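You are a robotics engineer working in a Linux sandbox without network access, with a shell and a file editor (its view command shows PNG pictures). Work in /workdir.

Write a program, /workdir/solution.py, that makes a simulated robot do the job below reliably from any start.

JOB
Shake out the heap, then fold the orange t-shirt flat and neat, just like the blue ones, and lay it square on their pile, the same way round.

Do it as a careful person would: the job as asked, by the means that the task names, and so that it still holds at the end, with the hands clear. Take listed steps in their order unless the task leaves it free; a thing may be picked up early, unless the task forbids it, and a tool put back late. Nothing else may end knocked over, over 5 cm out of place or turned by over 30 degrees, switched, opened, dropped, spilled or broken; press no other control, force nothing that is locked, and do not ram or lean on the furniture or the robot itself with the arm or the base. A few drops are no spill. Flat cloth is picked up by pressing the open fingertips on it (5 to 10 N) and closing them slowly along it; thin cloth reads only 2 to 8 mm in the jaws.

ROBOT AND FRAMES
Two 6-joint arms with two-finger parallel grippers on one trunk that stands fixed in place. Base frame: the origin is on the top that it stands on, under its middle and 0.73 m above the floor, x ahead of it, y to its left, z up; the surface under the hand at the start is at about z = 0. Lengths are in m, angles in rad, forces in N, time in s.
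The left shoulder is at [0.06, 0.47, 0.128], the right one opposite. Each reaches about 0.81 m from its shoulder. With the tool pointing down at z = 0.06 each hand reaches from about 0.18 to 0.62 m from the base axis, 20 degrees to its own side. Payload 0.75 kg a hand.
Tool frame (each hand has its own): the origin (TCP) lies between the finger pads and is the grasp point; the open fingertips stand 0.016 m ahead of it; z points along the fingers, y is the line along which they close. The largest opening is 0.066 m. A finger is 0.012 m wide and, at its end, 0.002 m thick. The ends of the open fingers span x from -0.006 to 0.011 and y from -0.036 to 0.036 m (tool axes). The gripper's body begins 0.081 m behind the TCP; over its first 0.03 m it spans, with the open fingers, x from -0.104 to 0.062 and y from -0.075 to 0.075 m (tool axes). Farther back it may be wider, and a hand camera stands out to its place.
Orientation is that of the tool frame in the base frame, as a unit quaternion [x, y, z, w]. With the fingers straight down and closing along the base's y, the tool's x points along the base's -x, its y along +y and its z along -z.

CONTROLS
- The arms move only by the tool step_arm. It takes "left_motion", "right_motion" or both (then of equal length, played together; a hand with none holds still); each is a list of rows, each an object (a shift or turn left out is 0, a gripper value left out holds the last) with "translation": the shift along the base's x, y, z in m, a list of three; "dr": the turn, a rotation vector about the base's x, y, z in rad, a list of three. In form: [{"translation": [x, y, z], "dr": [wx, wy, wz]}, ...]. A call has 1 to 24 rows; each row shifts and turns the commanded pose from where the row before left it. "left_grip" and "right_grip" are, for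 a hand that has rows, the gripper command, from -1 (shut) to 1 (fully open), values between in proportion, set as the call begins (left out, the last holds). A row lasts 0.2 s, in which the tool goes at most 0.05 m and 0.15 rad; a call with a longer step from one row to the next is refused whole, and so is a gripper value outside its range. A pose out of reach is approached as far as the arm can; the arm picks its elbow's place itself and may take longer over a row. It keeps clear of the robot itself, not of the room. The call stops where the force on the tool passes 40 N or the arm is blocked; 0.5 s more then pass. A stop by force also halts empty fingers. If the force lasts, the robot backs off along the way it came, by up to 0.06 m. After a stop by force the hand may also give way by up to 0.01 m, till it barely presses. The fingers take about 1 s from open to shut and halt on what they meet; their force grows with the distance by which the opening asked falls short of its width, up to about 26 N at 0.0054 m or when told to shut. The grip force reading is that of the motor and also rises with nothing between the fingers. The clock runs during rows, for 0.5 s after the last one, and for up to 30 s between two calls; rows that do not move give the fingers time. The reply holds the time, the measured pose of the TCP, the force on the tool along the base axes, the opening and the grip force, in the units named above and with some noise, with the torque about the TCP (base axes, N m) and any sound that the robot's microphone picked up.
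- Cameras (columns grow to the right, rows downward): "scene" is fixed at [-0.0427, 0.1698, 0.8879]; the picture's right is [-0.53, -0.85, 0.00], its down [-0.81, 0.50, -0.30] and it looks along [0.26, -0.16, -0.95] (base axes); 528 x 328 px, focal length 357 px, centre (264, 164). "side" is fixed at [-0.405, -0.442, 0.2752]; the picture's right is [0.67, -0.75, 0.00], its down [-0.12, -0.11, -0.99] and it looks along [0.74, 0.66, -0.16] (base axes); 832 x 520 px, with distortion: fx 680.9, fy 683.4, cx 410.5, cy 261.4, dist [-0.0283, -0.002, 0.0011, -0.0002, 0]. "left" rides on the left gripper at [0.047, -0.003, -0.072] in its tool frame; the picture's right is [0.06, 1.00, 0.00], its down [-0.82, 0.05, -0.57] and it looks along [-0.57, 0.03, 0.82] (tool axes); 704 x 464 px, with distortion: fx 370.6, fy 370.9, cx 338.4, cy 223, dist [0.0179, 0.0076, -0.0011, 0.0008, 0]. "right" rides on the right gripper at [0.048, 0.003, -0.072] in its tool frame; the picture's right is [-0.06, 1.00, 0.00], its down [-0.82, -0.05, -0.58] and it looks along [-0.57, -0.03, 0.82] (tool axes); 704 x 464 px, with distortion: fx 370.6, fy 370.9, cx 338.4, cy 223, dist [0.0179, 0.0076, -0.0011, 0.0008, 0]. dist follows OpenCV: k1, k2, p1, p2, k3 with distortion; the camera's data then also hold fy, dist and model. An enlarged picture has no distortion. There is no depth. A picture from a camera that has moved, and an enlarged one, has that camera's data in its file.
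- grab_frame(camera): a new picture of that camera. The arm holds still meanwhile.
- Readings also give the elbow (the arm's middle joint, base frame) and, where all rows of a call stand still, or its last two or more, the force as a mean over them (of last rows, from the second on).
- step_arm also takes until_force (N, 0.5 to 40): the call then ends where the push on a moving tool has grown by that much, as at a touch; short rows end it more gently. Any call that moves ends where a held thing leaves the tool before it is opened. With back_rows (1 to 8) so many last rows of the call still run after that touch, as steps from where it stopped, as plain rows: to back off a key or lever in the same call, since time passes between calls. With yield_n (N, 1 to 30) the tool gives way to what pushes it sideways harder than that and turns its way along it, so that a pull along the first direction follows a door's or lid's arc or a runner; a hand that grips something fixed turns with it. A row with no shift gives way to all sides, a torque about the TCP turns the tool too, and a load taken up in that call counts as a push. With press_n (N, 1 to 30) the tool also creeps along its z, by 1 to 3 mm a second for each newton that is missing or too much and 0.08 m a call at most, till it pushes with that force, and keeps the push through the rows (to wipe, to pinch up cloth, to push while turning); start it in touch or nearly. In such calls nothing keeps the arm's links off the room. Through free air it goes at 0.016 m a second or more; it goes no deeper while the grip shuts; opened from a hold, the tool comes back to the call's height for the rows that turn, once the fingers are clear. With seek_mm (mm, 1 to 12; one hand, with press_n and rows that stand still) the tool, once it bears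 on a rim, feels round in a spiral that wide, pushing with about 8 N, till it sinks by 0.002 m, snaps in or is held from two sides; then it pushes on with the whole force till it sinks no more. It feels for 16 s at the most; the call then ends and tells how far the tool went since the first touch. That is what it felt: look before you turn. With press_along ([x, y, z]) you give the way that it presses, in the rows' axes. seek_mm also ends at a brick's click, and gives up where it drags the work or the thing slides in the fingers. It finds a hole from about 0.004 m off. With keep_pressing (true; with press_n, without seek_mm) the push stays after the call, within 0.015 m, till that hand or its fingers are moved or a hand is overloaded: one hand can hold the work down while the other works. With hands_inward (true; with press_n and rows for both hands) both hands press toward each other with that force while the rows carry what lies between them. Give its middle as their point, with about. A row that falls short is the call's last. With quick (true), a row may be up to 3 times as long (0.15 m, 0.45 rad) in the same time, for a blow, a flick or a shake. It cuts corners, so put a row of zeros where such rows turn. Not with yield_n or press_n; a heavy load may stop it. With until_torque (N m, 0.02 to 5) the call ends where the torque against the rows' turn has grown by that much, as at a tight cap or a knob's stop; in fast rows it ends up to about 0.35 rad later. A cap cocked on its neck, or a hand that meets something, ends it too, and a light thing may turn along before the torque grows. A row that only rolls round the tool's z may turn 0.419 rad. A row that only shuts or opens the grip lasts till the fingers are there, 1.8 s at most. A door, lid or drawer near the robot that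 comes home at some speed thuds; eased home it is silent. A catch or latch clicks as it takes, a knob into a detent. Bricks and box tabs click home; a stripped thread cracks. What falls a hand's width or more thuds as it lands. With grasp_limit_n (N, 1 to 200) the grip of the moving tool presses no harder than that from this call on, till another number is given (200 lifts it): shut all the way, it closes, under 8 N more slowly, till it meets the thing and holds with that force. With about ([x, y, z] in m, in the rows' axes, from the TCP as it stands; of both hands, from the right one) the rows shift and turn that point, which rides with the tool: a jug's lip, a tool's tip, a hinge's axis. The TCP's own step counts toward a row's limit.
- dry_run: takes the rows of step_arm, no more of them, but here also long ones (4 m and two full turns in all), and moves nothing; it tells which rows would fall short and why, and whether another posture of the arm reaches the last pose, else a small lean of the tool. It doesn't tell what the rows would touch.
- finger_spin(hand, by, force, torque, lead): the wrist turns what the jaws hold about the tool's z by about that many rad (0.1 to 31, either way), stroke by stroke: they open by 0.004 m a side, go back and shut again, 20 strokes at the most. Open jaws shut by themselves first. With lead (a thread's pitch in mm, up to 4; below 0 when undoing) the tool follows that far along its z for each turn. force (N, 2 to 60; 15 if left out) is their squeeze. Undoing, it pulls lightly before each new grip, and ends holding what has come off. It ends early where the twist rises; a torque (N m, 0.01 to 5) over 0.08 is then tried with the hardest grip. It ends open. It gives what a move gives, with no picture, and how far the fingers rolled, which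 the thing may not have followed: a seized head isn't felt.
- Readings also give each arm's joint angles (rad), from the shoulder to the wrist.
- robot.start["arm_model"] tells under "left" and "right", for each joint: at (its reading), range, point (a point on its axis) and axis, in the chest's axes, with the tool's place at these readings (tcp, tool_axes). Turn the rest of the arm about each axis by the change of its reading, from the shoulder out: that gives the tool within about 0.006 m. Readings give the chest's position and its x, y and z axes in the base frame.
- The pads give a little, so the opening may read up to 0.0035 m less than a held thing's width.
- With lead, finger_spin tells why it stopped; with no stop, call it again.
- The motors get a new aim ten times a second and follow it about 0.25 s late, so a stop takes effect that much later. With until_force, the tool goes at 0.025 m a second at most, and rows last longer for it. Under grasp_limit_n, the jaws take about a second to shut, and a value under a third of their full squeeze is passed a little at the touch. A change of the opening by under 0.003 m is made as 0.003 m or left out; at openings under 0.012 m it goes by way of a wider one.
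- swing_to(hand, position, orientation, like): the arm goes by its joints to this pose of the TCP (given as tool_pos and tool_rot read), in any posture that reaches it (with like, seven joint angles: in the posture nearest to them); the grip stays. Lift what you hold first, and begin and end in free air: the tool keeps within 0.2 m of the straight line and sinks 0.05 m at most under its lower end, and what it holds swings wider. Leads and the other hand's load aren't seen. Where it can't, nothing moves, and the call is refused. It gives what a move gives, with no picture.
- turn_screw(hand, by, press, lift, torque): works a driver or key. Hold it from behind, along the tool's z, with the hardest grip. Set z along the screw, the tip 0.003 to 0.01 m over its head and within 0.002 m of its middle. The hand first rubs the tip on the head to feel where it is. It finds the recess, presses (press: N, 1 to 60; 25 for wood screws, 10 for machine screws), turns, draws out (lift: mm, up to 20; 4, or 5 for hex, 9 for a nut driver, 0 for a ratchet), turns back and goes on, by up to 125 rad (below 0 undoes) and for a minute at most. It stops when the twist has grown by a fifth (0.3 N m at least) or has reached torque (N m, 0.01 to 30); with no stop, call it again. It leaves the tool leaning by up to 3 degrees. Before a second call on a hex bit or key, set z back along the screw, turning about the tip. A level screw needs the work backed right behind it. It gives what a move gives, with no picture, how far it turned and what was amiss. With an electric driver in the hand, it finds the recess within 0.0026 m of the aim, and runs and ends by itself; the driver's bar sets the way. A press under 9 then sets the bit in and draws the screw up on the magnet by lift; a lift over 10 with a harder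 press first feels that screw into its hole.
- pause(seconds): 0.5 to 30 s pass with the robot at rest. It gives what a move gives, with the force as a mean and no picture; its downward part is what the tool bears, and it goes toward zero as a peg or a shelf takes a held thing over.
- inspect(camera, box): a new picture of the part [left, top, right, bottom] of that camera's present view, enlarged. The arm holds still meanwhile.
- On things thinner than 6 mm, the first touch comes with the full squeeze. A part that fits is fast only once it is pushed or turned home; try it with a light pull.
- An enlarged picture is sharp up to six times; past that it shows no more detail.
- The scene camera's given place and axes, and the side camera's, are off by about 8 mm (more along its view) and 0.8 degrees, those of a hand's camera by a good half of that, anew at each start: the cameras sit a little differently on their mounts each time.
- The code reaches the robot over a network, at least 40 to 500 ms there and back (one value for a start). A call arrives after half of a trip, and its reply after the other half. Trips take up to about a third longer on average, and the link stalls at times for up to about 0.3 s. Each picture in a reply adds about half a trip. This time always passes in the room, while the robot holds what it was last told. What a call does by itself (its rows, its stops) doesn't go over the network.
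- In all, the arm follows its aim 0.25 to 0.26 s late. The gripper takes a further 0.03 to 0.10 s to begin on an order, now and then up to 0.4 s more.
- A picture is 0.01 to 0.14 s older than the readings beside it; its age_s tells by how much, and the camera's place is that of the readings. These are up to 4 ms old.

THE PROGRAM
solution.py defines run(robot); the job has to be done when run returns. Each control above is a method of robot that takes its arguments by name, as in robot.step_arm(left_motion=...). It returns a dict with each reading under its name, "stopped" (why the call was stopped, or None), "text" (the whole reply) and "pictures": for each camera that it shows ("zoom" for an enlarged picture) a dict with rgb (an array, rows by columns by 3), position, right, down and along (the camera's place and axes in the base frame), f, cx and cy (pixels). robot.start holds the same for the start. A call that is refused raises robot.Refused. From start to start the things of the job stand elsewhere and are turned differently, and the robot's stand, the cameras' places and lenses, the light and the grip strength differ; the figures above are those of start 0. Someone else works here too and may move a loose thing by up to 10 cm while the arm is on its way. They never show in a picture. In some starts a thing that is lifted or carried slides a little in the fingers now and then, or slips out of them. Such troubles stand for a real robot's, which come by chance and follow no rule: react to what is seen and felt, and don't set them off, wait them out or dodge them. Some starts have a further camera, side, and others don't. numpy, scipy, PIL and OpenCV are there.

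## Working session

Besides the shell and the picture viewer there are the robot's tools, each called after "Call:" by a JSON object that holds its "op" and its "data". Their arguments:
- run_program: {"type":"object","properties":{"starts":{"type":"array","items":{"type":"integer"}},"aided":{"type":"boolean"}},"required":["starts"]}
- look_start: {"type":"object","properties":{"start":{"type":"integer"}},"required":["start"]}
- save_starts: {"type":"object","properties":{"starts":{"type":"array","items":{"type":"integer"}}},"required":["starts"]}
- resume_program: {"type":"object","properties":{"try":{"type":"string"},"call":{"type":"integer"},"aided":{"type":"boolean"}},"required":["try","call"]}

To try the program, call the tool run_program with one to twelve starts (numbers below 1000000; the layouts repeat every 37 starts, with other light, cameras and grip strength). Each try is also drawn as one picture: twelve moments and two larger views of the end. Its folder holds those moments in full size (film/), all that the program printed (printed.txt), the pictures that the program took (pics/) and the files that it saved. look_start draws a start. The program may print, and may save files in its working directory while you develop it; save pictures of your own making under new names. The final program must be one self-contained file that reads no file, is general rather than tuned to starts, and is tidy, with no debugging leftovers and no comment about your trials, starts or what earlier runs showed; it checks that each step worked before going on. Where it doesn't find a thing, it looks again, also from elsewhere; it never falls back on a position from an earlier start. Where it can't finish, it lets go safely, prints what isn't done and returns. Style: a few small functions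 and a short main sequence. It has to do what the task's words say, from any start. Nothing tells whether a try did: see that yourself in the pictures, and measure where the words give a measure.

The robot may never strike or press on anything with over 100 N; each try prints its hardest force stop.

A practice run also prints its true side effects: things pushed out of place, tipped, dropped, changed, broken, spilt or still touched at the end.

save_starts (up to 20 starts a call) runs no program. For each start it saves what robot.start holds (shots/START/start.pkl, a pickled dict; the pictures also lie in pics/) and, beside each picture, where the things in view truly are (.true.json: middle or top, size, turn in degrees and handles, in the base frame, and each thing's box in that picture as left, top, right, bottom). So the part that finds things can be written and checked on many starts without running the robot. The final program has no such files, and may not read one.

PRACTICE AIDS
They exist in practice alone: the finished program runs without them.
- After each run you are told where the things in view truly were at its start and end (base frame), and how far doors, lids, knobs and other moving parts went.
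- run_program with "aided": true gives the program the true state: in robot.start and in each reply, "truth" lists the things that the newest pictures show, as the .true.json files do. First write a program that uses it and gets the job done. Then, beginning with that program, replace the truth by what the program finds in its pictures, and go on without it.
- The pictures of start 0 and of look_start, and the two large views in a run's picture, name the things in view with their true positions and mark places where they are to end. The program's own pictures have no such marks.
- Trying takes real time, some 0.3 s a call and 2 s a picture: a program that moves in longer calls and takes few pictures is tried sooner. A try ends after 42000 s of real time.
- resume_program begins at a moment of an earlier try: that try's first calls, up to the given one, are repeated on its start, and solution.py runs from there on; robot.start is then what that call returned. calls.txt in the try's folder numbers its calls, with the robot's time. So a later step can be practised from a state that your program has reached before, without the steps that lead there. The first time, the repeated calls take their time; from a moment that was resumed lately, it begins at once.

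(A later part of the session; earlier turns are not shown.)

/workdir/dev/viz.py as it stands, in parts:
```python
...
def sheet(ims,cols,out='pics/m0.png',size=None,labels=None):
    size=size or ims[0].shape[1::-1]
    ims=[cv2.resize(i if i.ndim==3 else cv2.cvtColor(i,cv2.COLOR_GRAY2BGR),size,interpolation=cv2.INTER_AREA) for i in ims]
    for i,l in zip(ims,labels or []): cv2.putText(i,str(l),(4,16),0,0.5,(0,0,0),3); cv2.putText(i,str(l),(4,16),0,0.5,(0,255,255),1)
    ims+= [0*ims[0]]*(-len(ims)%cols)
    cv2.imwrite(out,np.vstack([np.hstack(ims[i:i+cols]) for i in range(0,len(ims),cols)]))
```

```bash
cd /workdir; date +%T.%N; grep TRUTH runs/043_start11/log.txt | tail -1; grep -v -E 'TRUTH|BLUE|^side' runs/043_start11/log.txt | sed -E 's/ F\[[^]]*\]//g; s/ q=[-0-9.]+ n=[-0-9]+//g' | cut -c1-200 | awk 'NR>=78 && NR<=165'; cat dev/viz.py dev/sd.py
```

```text
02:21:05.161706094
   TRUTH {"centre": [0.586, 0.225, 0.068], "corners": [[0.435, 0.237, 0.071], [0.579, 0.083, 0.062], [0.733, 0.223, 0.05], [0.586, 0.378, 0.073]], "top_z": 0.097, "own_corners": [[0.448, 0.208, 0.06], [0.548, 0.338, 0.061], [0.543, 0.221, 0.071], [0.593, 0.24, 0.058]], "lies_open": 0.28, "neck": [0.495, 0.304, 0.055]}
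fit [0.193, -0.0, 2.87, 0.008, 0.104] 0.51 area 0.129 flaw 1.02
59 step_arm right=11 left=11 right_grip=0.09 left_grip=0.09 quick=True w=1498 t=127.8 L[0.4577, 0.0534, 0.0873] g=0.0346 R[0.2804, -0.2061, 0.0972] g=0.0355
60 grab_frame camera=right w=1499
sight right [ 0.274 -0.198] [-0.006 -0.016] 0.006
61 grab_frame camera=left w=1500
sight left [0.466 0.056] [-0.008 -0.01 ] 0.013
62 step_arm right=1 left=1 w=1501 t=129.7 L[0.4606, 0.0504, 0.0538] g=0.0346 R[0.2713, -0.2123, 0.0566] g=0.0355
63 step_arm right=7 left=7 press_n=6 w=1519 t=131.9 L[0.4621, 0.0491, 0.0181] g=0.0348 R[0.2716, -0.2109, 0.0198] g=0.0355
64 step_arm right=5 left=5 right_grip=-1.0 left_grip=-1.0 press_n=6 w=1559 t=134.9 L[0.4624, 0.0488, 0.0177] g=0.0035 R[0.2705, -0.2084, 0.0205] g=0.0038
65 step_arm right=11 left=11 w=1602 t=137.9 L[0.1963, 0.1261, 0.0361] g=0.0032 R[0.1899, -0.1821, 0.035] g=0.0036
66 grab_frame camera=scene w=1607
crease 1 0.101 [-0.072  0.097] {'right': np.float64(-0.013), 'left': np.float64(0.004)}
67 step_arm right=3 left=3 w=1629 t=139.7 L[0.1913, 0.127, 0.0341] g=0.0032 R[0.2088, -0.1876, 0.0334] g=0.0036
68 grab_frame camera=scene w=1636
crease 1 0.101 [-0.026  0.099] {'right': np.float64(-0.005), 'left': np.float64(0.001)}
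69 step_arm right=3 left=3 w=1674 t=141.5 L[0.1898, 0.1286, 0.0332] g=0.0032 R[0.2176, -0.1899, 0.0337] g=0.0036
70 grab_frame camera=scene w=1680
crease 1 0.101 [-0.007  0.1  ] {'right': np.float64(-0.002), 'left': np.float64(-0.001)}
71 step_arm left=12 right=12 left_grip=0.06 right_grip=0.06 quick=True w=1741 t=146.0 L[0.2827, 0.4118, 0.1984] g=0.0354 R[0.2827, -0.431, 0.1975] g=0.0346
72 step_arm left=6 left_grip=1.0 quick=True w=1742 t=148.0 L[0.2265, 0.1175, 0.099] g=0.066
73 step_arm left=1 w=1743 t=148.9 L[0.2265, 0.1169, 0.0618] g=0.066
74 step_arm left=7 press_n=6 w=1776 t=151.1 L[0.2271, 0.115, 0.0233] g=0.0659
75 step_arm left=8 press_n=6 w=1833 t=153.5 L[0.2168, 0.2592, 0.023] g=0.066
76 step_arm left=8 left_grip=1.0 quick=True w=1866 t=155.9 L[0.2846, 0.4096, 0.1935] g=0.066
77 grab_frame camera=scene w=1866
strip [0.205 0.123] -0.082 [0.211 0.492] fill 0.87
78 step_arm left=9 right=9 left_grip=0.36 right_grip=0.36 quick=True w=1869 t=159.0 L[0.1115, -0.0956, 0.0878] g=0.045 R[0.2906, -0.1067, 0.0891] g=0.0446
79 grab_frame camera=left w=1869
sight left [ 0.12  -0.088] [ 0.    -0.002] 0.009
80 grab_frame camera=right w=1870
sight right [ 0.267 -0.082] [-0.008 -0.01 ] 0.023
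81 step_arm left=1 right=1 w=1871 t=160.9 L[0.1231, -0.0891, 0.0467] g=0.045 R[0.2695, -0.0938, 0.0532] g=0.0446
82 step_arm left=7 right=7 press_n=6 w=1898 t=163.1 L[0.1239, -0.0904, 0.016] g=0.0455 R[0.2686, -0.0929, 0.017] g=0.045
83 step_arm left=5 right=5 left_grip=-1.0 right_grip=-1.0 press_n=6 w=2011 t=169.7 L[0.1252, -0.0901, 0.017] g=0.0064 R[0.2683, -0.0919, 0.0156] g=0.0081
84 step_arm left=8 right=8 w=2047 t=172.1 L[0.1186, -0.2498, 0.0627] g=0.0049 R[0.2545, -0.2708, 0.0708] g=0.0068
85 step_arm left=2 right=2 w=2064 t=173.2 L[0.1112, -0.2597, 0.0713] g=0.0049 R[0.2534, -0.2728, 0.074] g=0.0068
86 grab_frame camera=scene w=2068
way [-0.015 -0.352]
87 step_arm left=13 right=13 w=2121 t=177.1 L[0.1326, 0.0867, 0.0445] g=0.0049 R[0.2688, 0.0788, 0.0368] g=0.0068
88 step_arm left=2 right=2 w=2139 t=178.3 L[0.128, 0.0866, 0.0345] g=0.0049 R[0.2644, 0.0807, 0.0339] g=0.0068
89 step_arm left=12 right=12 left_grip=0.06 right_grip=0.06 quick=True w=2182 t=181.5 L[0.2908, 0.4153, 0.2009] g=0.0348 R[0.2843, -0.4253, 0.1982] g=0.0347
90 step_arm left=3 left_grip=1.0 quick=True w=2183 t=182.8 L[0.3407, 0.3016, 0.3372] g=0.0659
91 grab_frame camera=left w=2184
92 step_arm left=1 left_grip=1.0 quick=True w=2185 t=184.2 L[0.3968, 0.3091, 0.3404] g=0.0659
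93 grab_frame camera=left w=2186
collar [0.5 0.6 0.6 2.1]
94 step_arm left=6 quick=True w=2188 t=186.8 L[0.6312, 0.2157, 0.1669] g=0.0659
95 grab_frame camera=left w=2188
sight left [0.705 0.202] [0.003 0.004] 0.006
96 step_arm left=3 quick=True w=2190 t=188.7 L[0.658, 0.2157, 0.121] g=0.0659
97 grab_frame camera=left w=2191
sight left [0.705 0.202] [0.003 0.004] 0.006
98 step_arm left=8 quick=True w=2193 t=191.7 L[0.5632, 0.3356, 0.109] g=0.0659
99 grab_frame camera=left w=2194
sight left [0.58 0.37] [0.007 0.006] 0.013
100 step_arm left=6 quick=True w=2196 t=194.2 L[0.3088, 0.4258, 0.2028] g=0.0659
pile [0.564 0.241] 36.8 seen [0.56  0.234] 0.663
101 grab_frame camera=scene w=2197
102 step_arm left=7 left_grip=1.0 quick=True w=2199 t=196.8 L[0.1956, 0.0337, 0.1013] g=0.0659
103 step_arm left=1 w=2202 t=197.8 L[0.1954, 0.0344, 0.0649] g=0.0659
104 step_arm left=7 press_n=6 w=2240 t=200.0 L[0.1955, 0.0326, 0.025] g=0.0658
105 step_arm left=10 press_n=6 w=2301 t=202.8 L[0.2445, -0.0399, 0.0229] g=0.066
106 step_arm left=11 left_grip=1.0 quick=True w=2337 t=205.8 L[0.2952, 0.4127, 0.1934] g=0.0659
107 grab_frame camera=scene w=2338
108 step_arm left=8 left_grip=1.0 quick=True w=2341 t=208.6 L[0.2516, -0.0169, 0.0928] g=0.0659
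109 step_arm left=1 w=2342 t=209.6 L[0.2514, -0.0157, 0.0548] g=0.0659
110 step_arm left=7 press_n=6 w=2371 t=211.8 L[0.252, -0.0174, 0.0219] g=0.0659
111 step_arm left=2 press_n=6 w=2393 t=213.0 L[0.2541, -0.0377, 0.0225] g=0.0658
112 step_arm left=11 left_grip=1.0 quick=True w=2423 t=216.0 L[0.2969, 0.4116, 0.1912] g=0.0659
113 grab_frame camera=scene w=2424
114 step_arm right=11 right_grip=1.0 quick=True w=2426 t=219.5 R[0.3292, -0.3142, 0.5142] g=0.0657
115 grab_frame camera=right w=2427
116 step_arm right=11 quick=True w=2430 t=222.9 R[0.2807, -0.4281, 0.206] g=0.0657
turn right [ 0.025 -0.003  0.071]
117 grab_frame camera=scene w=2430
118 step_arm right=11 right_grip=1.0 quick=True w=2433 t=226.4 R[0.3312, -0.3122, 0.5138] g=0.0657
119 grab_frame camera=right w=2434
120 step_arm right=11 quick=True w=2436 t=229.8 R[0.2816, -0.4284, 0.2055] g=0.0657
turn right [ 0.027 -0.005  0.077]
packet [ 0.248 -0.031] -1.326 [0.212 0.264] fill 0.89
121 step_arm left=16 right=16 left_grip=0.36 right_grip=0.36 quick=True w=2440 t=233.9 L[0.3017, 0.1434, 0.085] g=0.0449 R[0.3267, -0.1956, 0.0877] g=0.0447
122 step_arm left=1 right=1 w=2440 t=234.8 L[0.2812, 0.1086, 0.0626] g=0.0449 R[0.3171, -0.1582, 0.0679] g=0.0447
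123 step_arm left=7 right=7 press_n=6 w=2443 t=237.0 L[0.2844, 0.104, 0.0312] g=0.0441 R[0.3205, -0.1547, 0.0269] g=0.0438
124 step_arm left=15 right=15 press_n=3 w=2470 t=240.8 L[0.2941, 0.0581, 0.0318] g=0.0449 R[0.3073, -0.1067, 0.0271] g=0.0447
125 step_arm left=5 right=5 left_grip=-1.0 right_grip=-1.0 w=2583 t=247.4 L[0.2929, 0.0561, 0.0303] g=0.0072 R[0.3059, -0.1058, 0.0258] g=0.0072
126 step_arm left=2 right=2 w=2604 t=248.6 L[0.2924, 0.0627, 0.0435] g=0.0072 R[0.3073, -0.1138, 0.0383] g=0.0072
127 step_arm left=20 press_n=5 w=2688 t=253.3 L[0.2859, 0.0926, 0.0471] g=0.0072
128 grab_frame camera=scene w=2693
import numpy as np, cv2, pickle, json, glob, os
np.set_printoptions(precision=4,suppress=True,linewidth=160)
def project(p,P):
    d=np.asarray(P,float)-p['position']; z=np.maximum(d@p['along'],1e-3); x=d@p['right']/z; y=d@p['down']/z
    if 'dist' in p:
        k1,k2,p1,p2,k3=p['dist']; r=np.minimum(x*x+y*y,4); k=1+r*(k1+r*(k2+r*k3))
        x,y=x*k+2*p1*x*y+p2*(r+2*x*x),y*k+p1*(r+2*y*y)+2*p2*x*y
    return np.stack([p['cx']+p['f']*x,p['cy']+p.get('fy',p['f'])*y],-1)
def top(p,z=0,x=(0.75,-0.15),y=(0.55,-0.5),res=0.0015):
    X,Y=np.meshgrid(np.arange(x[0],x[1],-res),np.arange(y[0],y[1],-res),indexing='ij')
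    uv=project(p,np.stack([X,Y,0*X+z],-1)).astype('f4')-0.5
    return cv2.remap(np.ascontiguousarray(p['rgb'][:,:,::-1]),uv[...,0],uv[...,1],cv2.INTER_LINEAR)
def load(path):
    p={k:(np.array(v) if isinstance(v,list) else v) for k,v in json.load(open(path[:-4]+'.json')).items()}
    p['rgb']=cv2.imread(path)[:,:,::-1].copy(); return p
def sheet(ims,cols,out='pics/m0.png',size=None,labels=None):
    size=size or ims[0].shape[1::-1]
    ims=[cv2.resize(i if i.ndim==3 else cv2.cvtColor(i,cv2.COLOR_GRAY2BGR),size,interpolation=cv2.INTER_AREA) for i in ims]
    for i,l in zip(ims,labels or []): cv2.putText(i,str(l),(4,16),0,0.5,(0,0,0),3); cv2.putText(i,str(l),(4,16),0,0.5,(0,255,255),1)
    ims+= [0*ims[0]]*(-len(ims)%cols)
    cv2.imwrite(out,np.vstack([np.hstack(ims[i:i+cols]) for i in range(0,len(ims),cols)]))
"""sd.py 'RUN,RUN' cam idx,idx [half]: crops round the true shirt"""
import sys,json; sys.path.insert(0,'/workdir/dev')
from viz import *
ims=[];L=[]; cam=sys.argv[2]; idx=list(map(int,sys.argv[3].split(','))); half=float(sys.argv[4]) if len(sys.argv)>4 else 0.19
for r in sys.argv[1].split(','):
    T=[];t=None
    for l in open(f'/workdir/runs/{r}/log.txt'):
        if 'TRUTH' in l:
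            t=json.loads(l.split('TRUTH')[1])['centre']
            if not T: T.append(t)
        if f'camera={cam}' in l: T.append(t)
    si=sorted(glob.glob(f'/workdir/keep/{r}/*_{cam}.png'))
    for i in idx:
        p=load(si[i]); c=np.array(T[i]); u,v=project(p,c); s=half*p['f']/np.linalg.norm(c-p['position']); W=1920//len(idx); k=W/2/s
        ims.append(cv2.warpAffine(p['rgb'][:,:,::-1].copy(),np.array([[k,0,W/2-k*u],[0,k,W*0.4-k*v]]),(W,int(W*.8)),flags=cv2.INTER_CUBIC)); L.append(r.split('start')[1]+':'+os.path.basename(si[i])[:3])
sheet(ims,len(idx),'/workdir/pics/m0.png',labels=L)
```

```bash
cd /workdir; cat > /tmp/pn.py <<'E'
import sys,json,glob; sys.path.insert(0,'/workdir/dev')
from viz import *
ims=[];L=[]
for n in (0,3,9,10,11,26):
    for c in ('scene','side'):
        f=f'/workdir/shots/{n}/pics/000_{c}.png'
        if os.path.exists(f): ims.append(cv2.imread(f)); L.append(f'{n} {c}')
sheet(ims[:9],3,'/workdir/pics/m0.png',size=(528,328),labels=L)
E
python3 /tmp/pn.py
```

```text
(no output)
```

View /workdir/pics/m0.png

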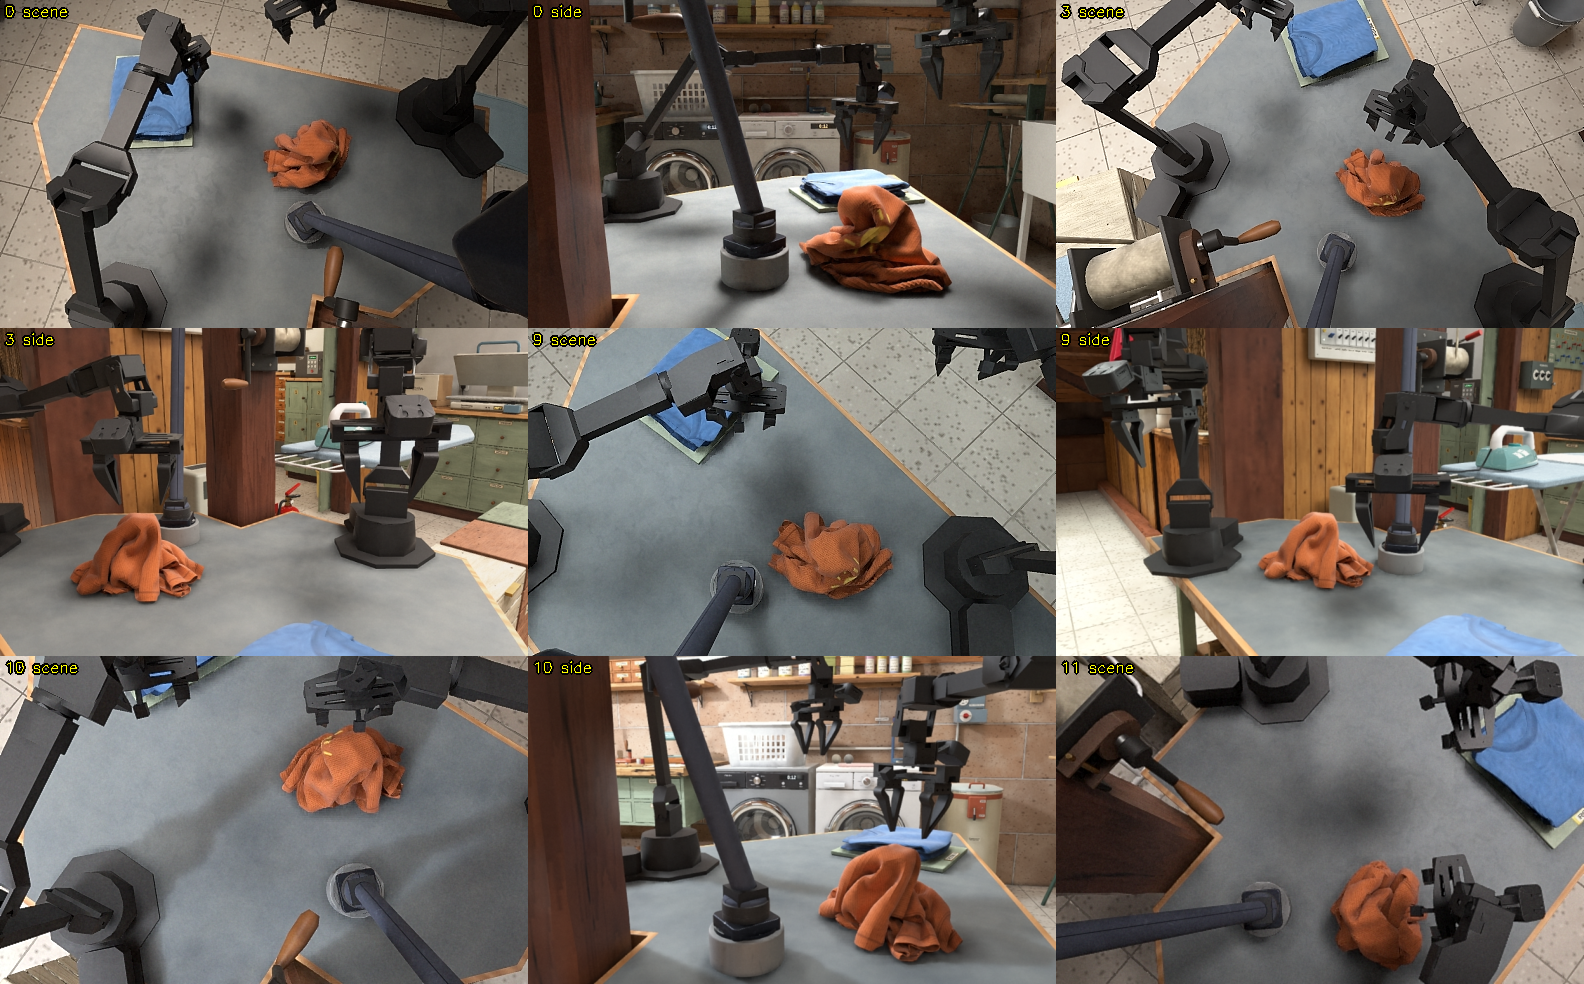

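```bash
cd /workdir; ls runs/043_start11/film; cat > /tmp/pn.py <<'E'
import sys,json,glob; sys.path.insert(0,'/workdir/dev')
from viz import *
ims=[];L=[]
for n in (11,3,43,59):
    ims.append(cv2.imread(sorted(glob.glob(f'/workdir/keep/043_start{n}/*_left.png'))[-1])); L.append(n)
    s=sorted(glob.glob(f'/workdir/keep/043_start{n}/*_side.png')) or sorted(glob.glob(f'/workdir/keep/043_start{n}/*_scene.png'))
    for i in (-4,-3): ims.append(cv2.imread(s[i])); L.append(n)
sheet(ims,3,'/workdir/pics/m0.png',size=(560,350),labels=L)
E
python3 /tmp/pn.py
```

```text
00_0s.png
01_11s.png
02_42s.png
03_61s.png
04_98s.png
05_113s.png
06_142s.png
07_174s.png
08_216s.png
09_254s.png
10_291s.png
11_298s.png
```

View /workdir/pics/m0.png

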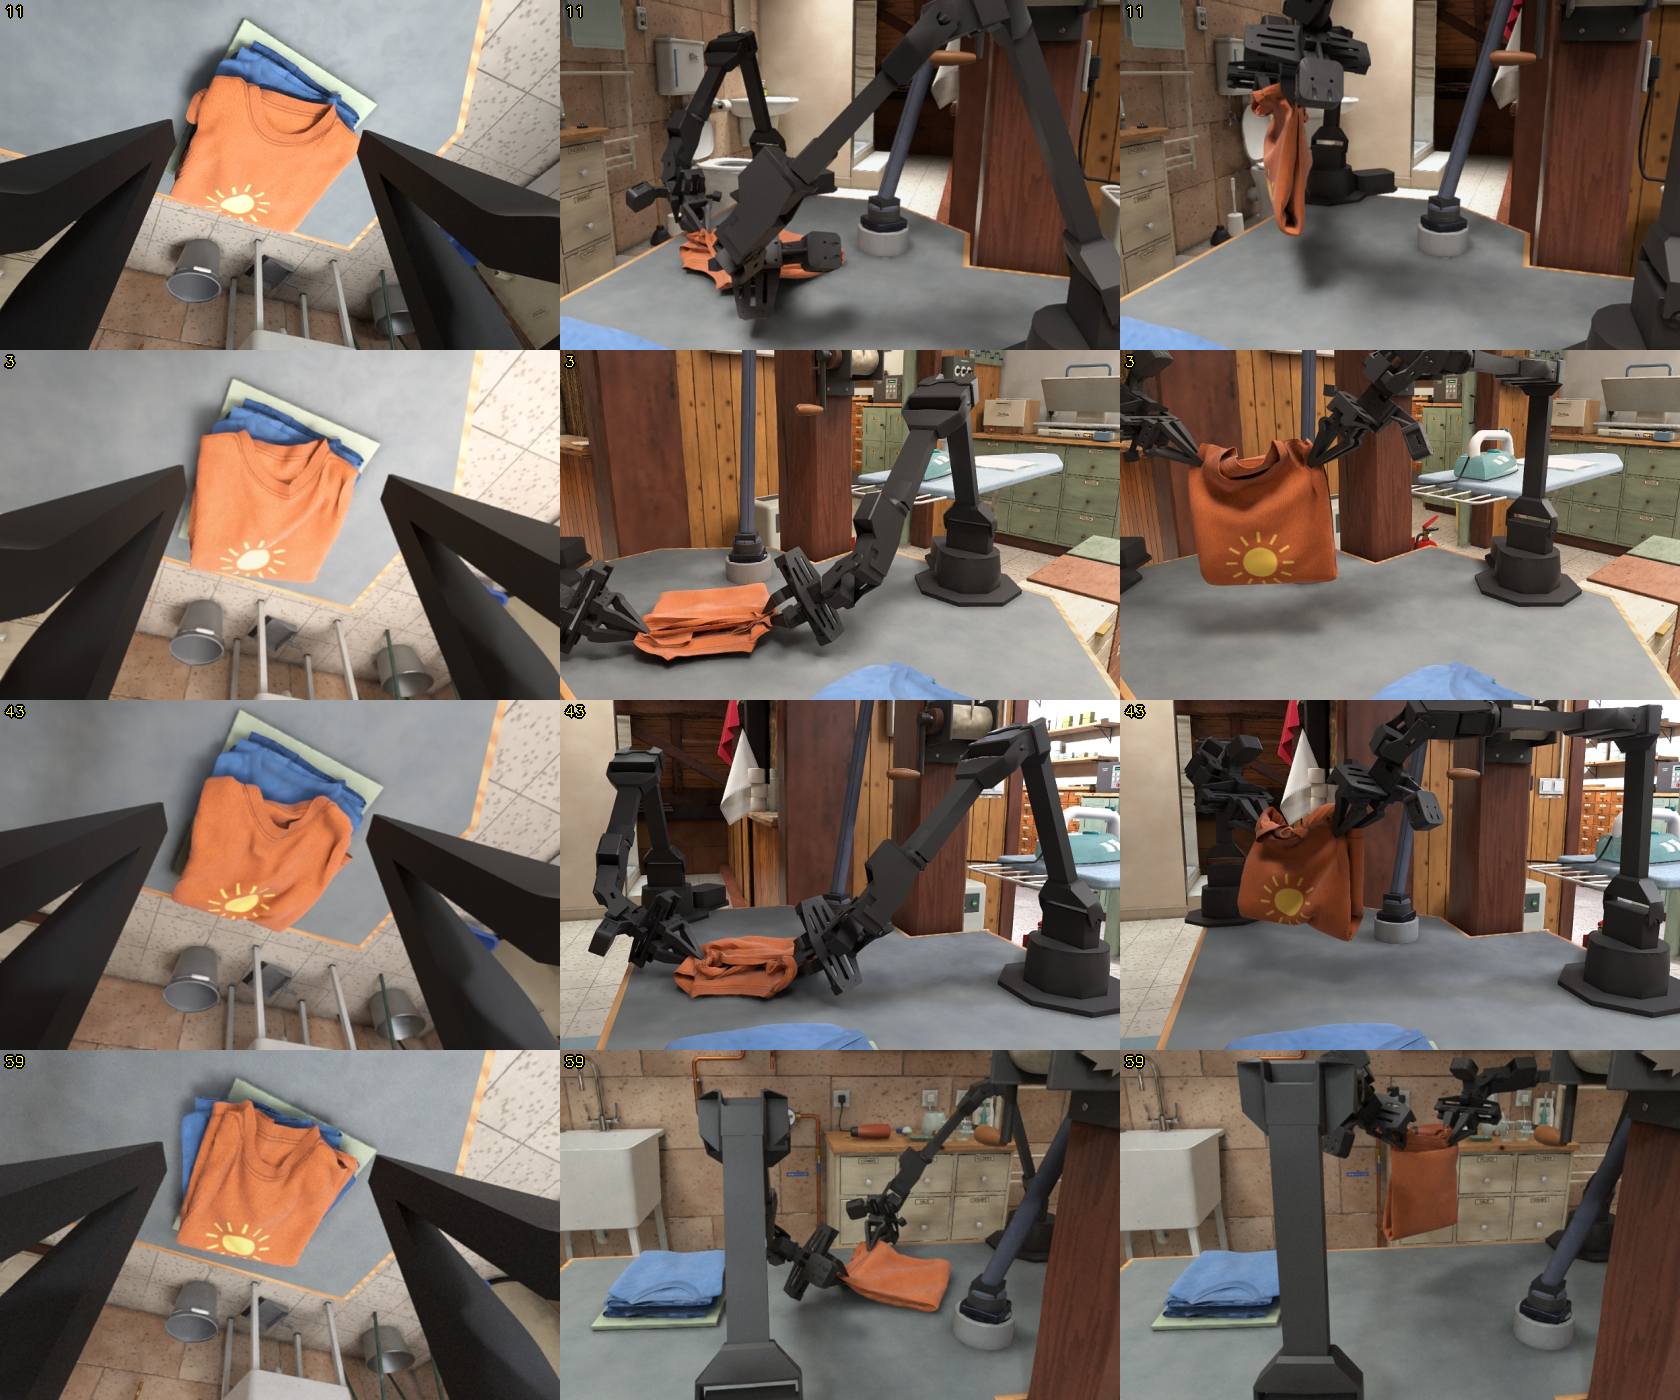

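```bash
cd /workdir; python3 dev/judge.py '042*,043*'; grep -H -E '^(packet|finger|span 0.1|pile)' runs/043_start{11,3,43,59}/log.txt | sed 's/runs.043_//; s/.log.txt//' | cut -c1-150; cat dev/ed.py; grep -h BLUE runs/043_start11/log.txt | head -2; cat shots/11/pics/000_scene.true.json | head -c 1800; cat dev/hl.py
```

```text
042_start1     near  -8.9 far  10.1 collar -11.4 fold  10.0 turn   1.7 size 19.0 x 21.4 neck (-2.4,-10.8) top 0.092 | blue moved (0.0,0.0) 0
042_start10    near  -8.8 far   8.6 collar  -8.1 fold  10.6 turn  14.2 size 17.4 x 18.7 neck (-3.1, -6.8) top 0.115 | blue moved (2.1,-2.2) 5
042_start11    near  -8.1 far   8.4 collar  -8.5 fold  11.4 turn   5.5 size 16.5 x 19.9 neck ( 0.8, -6.2) top 0.103 | blue moved (1.3,-1.0) 0
042_start16    near -10.7 far   7.2 collar -13.7 fold   7.5 turn  -5.9 size 17.9 x 21.3 neck (-2.1,-12.5) top 0.101 | blue moved (0.0,0.0) 0
042_start26    near -12.2 far   3.5 collar  -9.5 fold   8.6 turn  24.2 size 15.7 x 18.1 neck (-2.5, -5.7) top 0.113 | blue moved (-5.9,-1.8) 9
042_start4     near  -9.7 far   9.8 collar  -8.6 fold  12.6 turn -10.9 size 19.5 x 21.3 neck ( 1.3, -6.5) top 0.094 | blue moved (-0.1,0.1) 1
042_start5     near  -7.3 far  12.3 collar -10.9 fold   9.5 turn   7.2 size 19.6 x 20.4 neck (-1.1,-10.7) top 0.102 | blue moved (3.8,-2.9) 1
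043_start11    near  -9.3 far  11.3 collar  -8.6 fold  12.6 turn   5.1 size 20.7 x 21.1 neck (-2.4, -9.2) top 0.097 | blue moved (0.0,0.0) 0
043_start3     near  -9.2 far  10.2 collar  -9.0 fold  12.4 turn  10.6 size 19.4 x 21.5 neck (-1.8, -9.3) top 0.092 | blue moved (0.0,0.0) 0
043_start43    near -10.0 far   8.4 collar  -7.1 fold  13.9 turn  -4.0 size 18.4 x 21.0 neck (-0.8, -6.4) top 0.097 | blue moved (0.0,0.0) 0
043_start49    near  -6.0 far  12.7 collar -11.9 fold   9.8 turn   5.7 size 18.8 x 21.7 neck (-1.5,-12.2) top 0.091 | blue moved (-1.2,-0.4) -7
043_start59    near -10.3 far   9.1 collar -11.6 fold   9.7 turn   4.2 size 19.4 x 21.3 neck (-3.7,-12.4) top 0.094 | blue moved (-2.1,-1.5) 14
start11:pile [0.564 0.241] 36.8 seen [0.56  0.234] 0.663
start11:packet [ 0.248 -0.031] -1.326 [0.212 0.264] fill 0.89
start11:finger left [-0.107 -0.07 ] [-0.102 -0.059] 0.119 drop 0.189 0.186
start11:finger right [ 0.096 -0.059] [ 0.074 -0.049] 0.11 drop 0.169 0.186
start11:span 0.183 0.179 -0.11
start3:pile [0.56  0.252] 46.5 seen [0.57  0.258] 0.852
start3:packet [ 0.257 -0.031] -1.331 [0.213 0.253] fill 0.91
start3:finger left [-0.097 -0.069] [-0.103 -0.063] 0.12 drop 0.189 0.197
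start3:finger right [ 0.092 -0.083] [ 0.067 -0.063] 0.113 drop 0.195 0.197
start3:span 0.174 0.192 0.04
start43:pile [0.56  0.222] 42.3 seen [0.556 0.194] 0.702
start43:packet [ 0.244 -0.021] -1.228 [0.207 0.264] fill 0.84
start43:finger left [-0.087 -0.043] [-0.1   -0.055] 0.121 drop 0.164 0.186
start43:finger right [ 0.08  -0.057] [ 0.07 -0.05] 0.096 drop 0.152 0.186
start43:span 0.161 0.16 -0.05
start59:pile [0.532 0.25 ] 42.6 seen [0.519 0.252] 0.727
start59:packet [ 0.226 -0.052] -1.322 [0.197 0.248] fill 0.9
start59:finger left [-0.087 -0.073] [-0.08  -0.065] 0.119 drop 0.192 0.192
start59:finger right [ 0.069 -0.081] [ 0.065 -0.062] 0.114 drop 0.195 0.192
start59:span 0.148 0.194 0.02
class Ed:
    def __init__(s,p='/workdir/dev/job.py'): s.p=p; s.s=open(p).read()
    def sub(s,a,b):
        assert a in s.s,a
        s.s=s.s.replace(a,b)
    def between(s,a,b,new):
        i=s.s.index(a); j=s.s.index(b,i+1) if b else len(s.s); s.s=s.s[:i]+new+s.s[j:]
    def __enter__(s): return s
    def __exit__(s,t,*a):
        if t is None: open(s.p,'w').write(s.s)
   BLUE [[0.563, 0.24, 0.043], 38.0]
{"time_s": 0.0, "things": [{"name": "orange t-shirt", "centre": [0.215, -0.026, 0.036], "corners": [[0.127, -0.069, 0.012], [0.235, -0.136, 0.005], [0.291, 0.015, 0.035], [0.206, 0.067, 0.016]], "top_z": 0.108, "own_corners": [[0.132, -0.009, 0.004], [0.213, 0.061, 0.001], [0.27, -0.013, 0.009], [0.229, -0.051, 0.001]], "lies_open": 0.15, "neck": [0.261, -0.056, 0.015], "box": [274, 205, 372, 315]}, {"name": "folded blue t-shirt", "centre": [0.563, 0.24, 0.043], "size": [0.215, 0.244, 0.021], "yaw": 38.0, "tilt": 0, "foot_top_z": [0.033, 0.053], "box": [419, 42, 528, 172]}, {"name": "folded blue t-shirt", "centre": [0.568, 0.256, 0.022], "size": [0.215, 0.244, 0.021], "yaw": 35.0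, "tilt": 0, "foot_top_z": [0.01, 0.034], "box": [415, 42, 495, 169]}, {"name": "guest laundry board", "centre": [0.569, 0.241, 0.007], "size": [0.22, 0.28, 0.013], "yaw": 37.0, "tilt": 0, "foot_top_z": [0.0, 0.013], "box": [396, 38, 528, 193]}]}import sys,json,re; sys.path.insert(0,'/workdir/dev')
from job import *
P=json.load(open('/workdir/dev/piles.json'))
for r in sys.argv[1].split(','):
    x,y,yaw=P[str(int(r.split('start')[1])%37)]; pile=Site(np.array([x,y]),yaw,'right'); on=False; print('==',r,x,y,round(np.degrees(yaw)))
    for l in open(f'/workdir/runs/{r}/log.txt'):
        if l.startswith(('pile','packet','finger','span 0.1','result')): print(l.strip())
        if l.startswith('span 0.1'): on=True
        if on and 'step_arm' in l:
            s=l.split()[0]
            for h,p in re.findall(r' ([LR])(\[.*?\])',l):
                p=np.array(json.loads(p)); s+=f' {h}{(100*pile.local(p[:2])).round(1)} z{p[2]*100:.1f}'
        if on and 'TRUTH' in l and globals().get('s'):
            t=json.loads(l.split('TRUTH')[1])
            if norm(np.array(t['centre'][:2])-(x,y))<0.2: print(' ',s,(100*pile.local(np.array(t['corners'])[:,:2])).round().astype(int).tolist())
            s=''
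```

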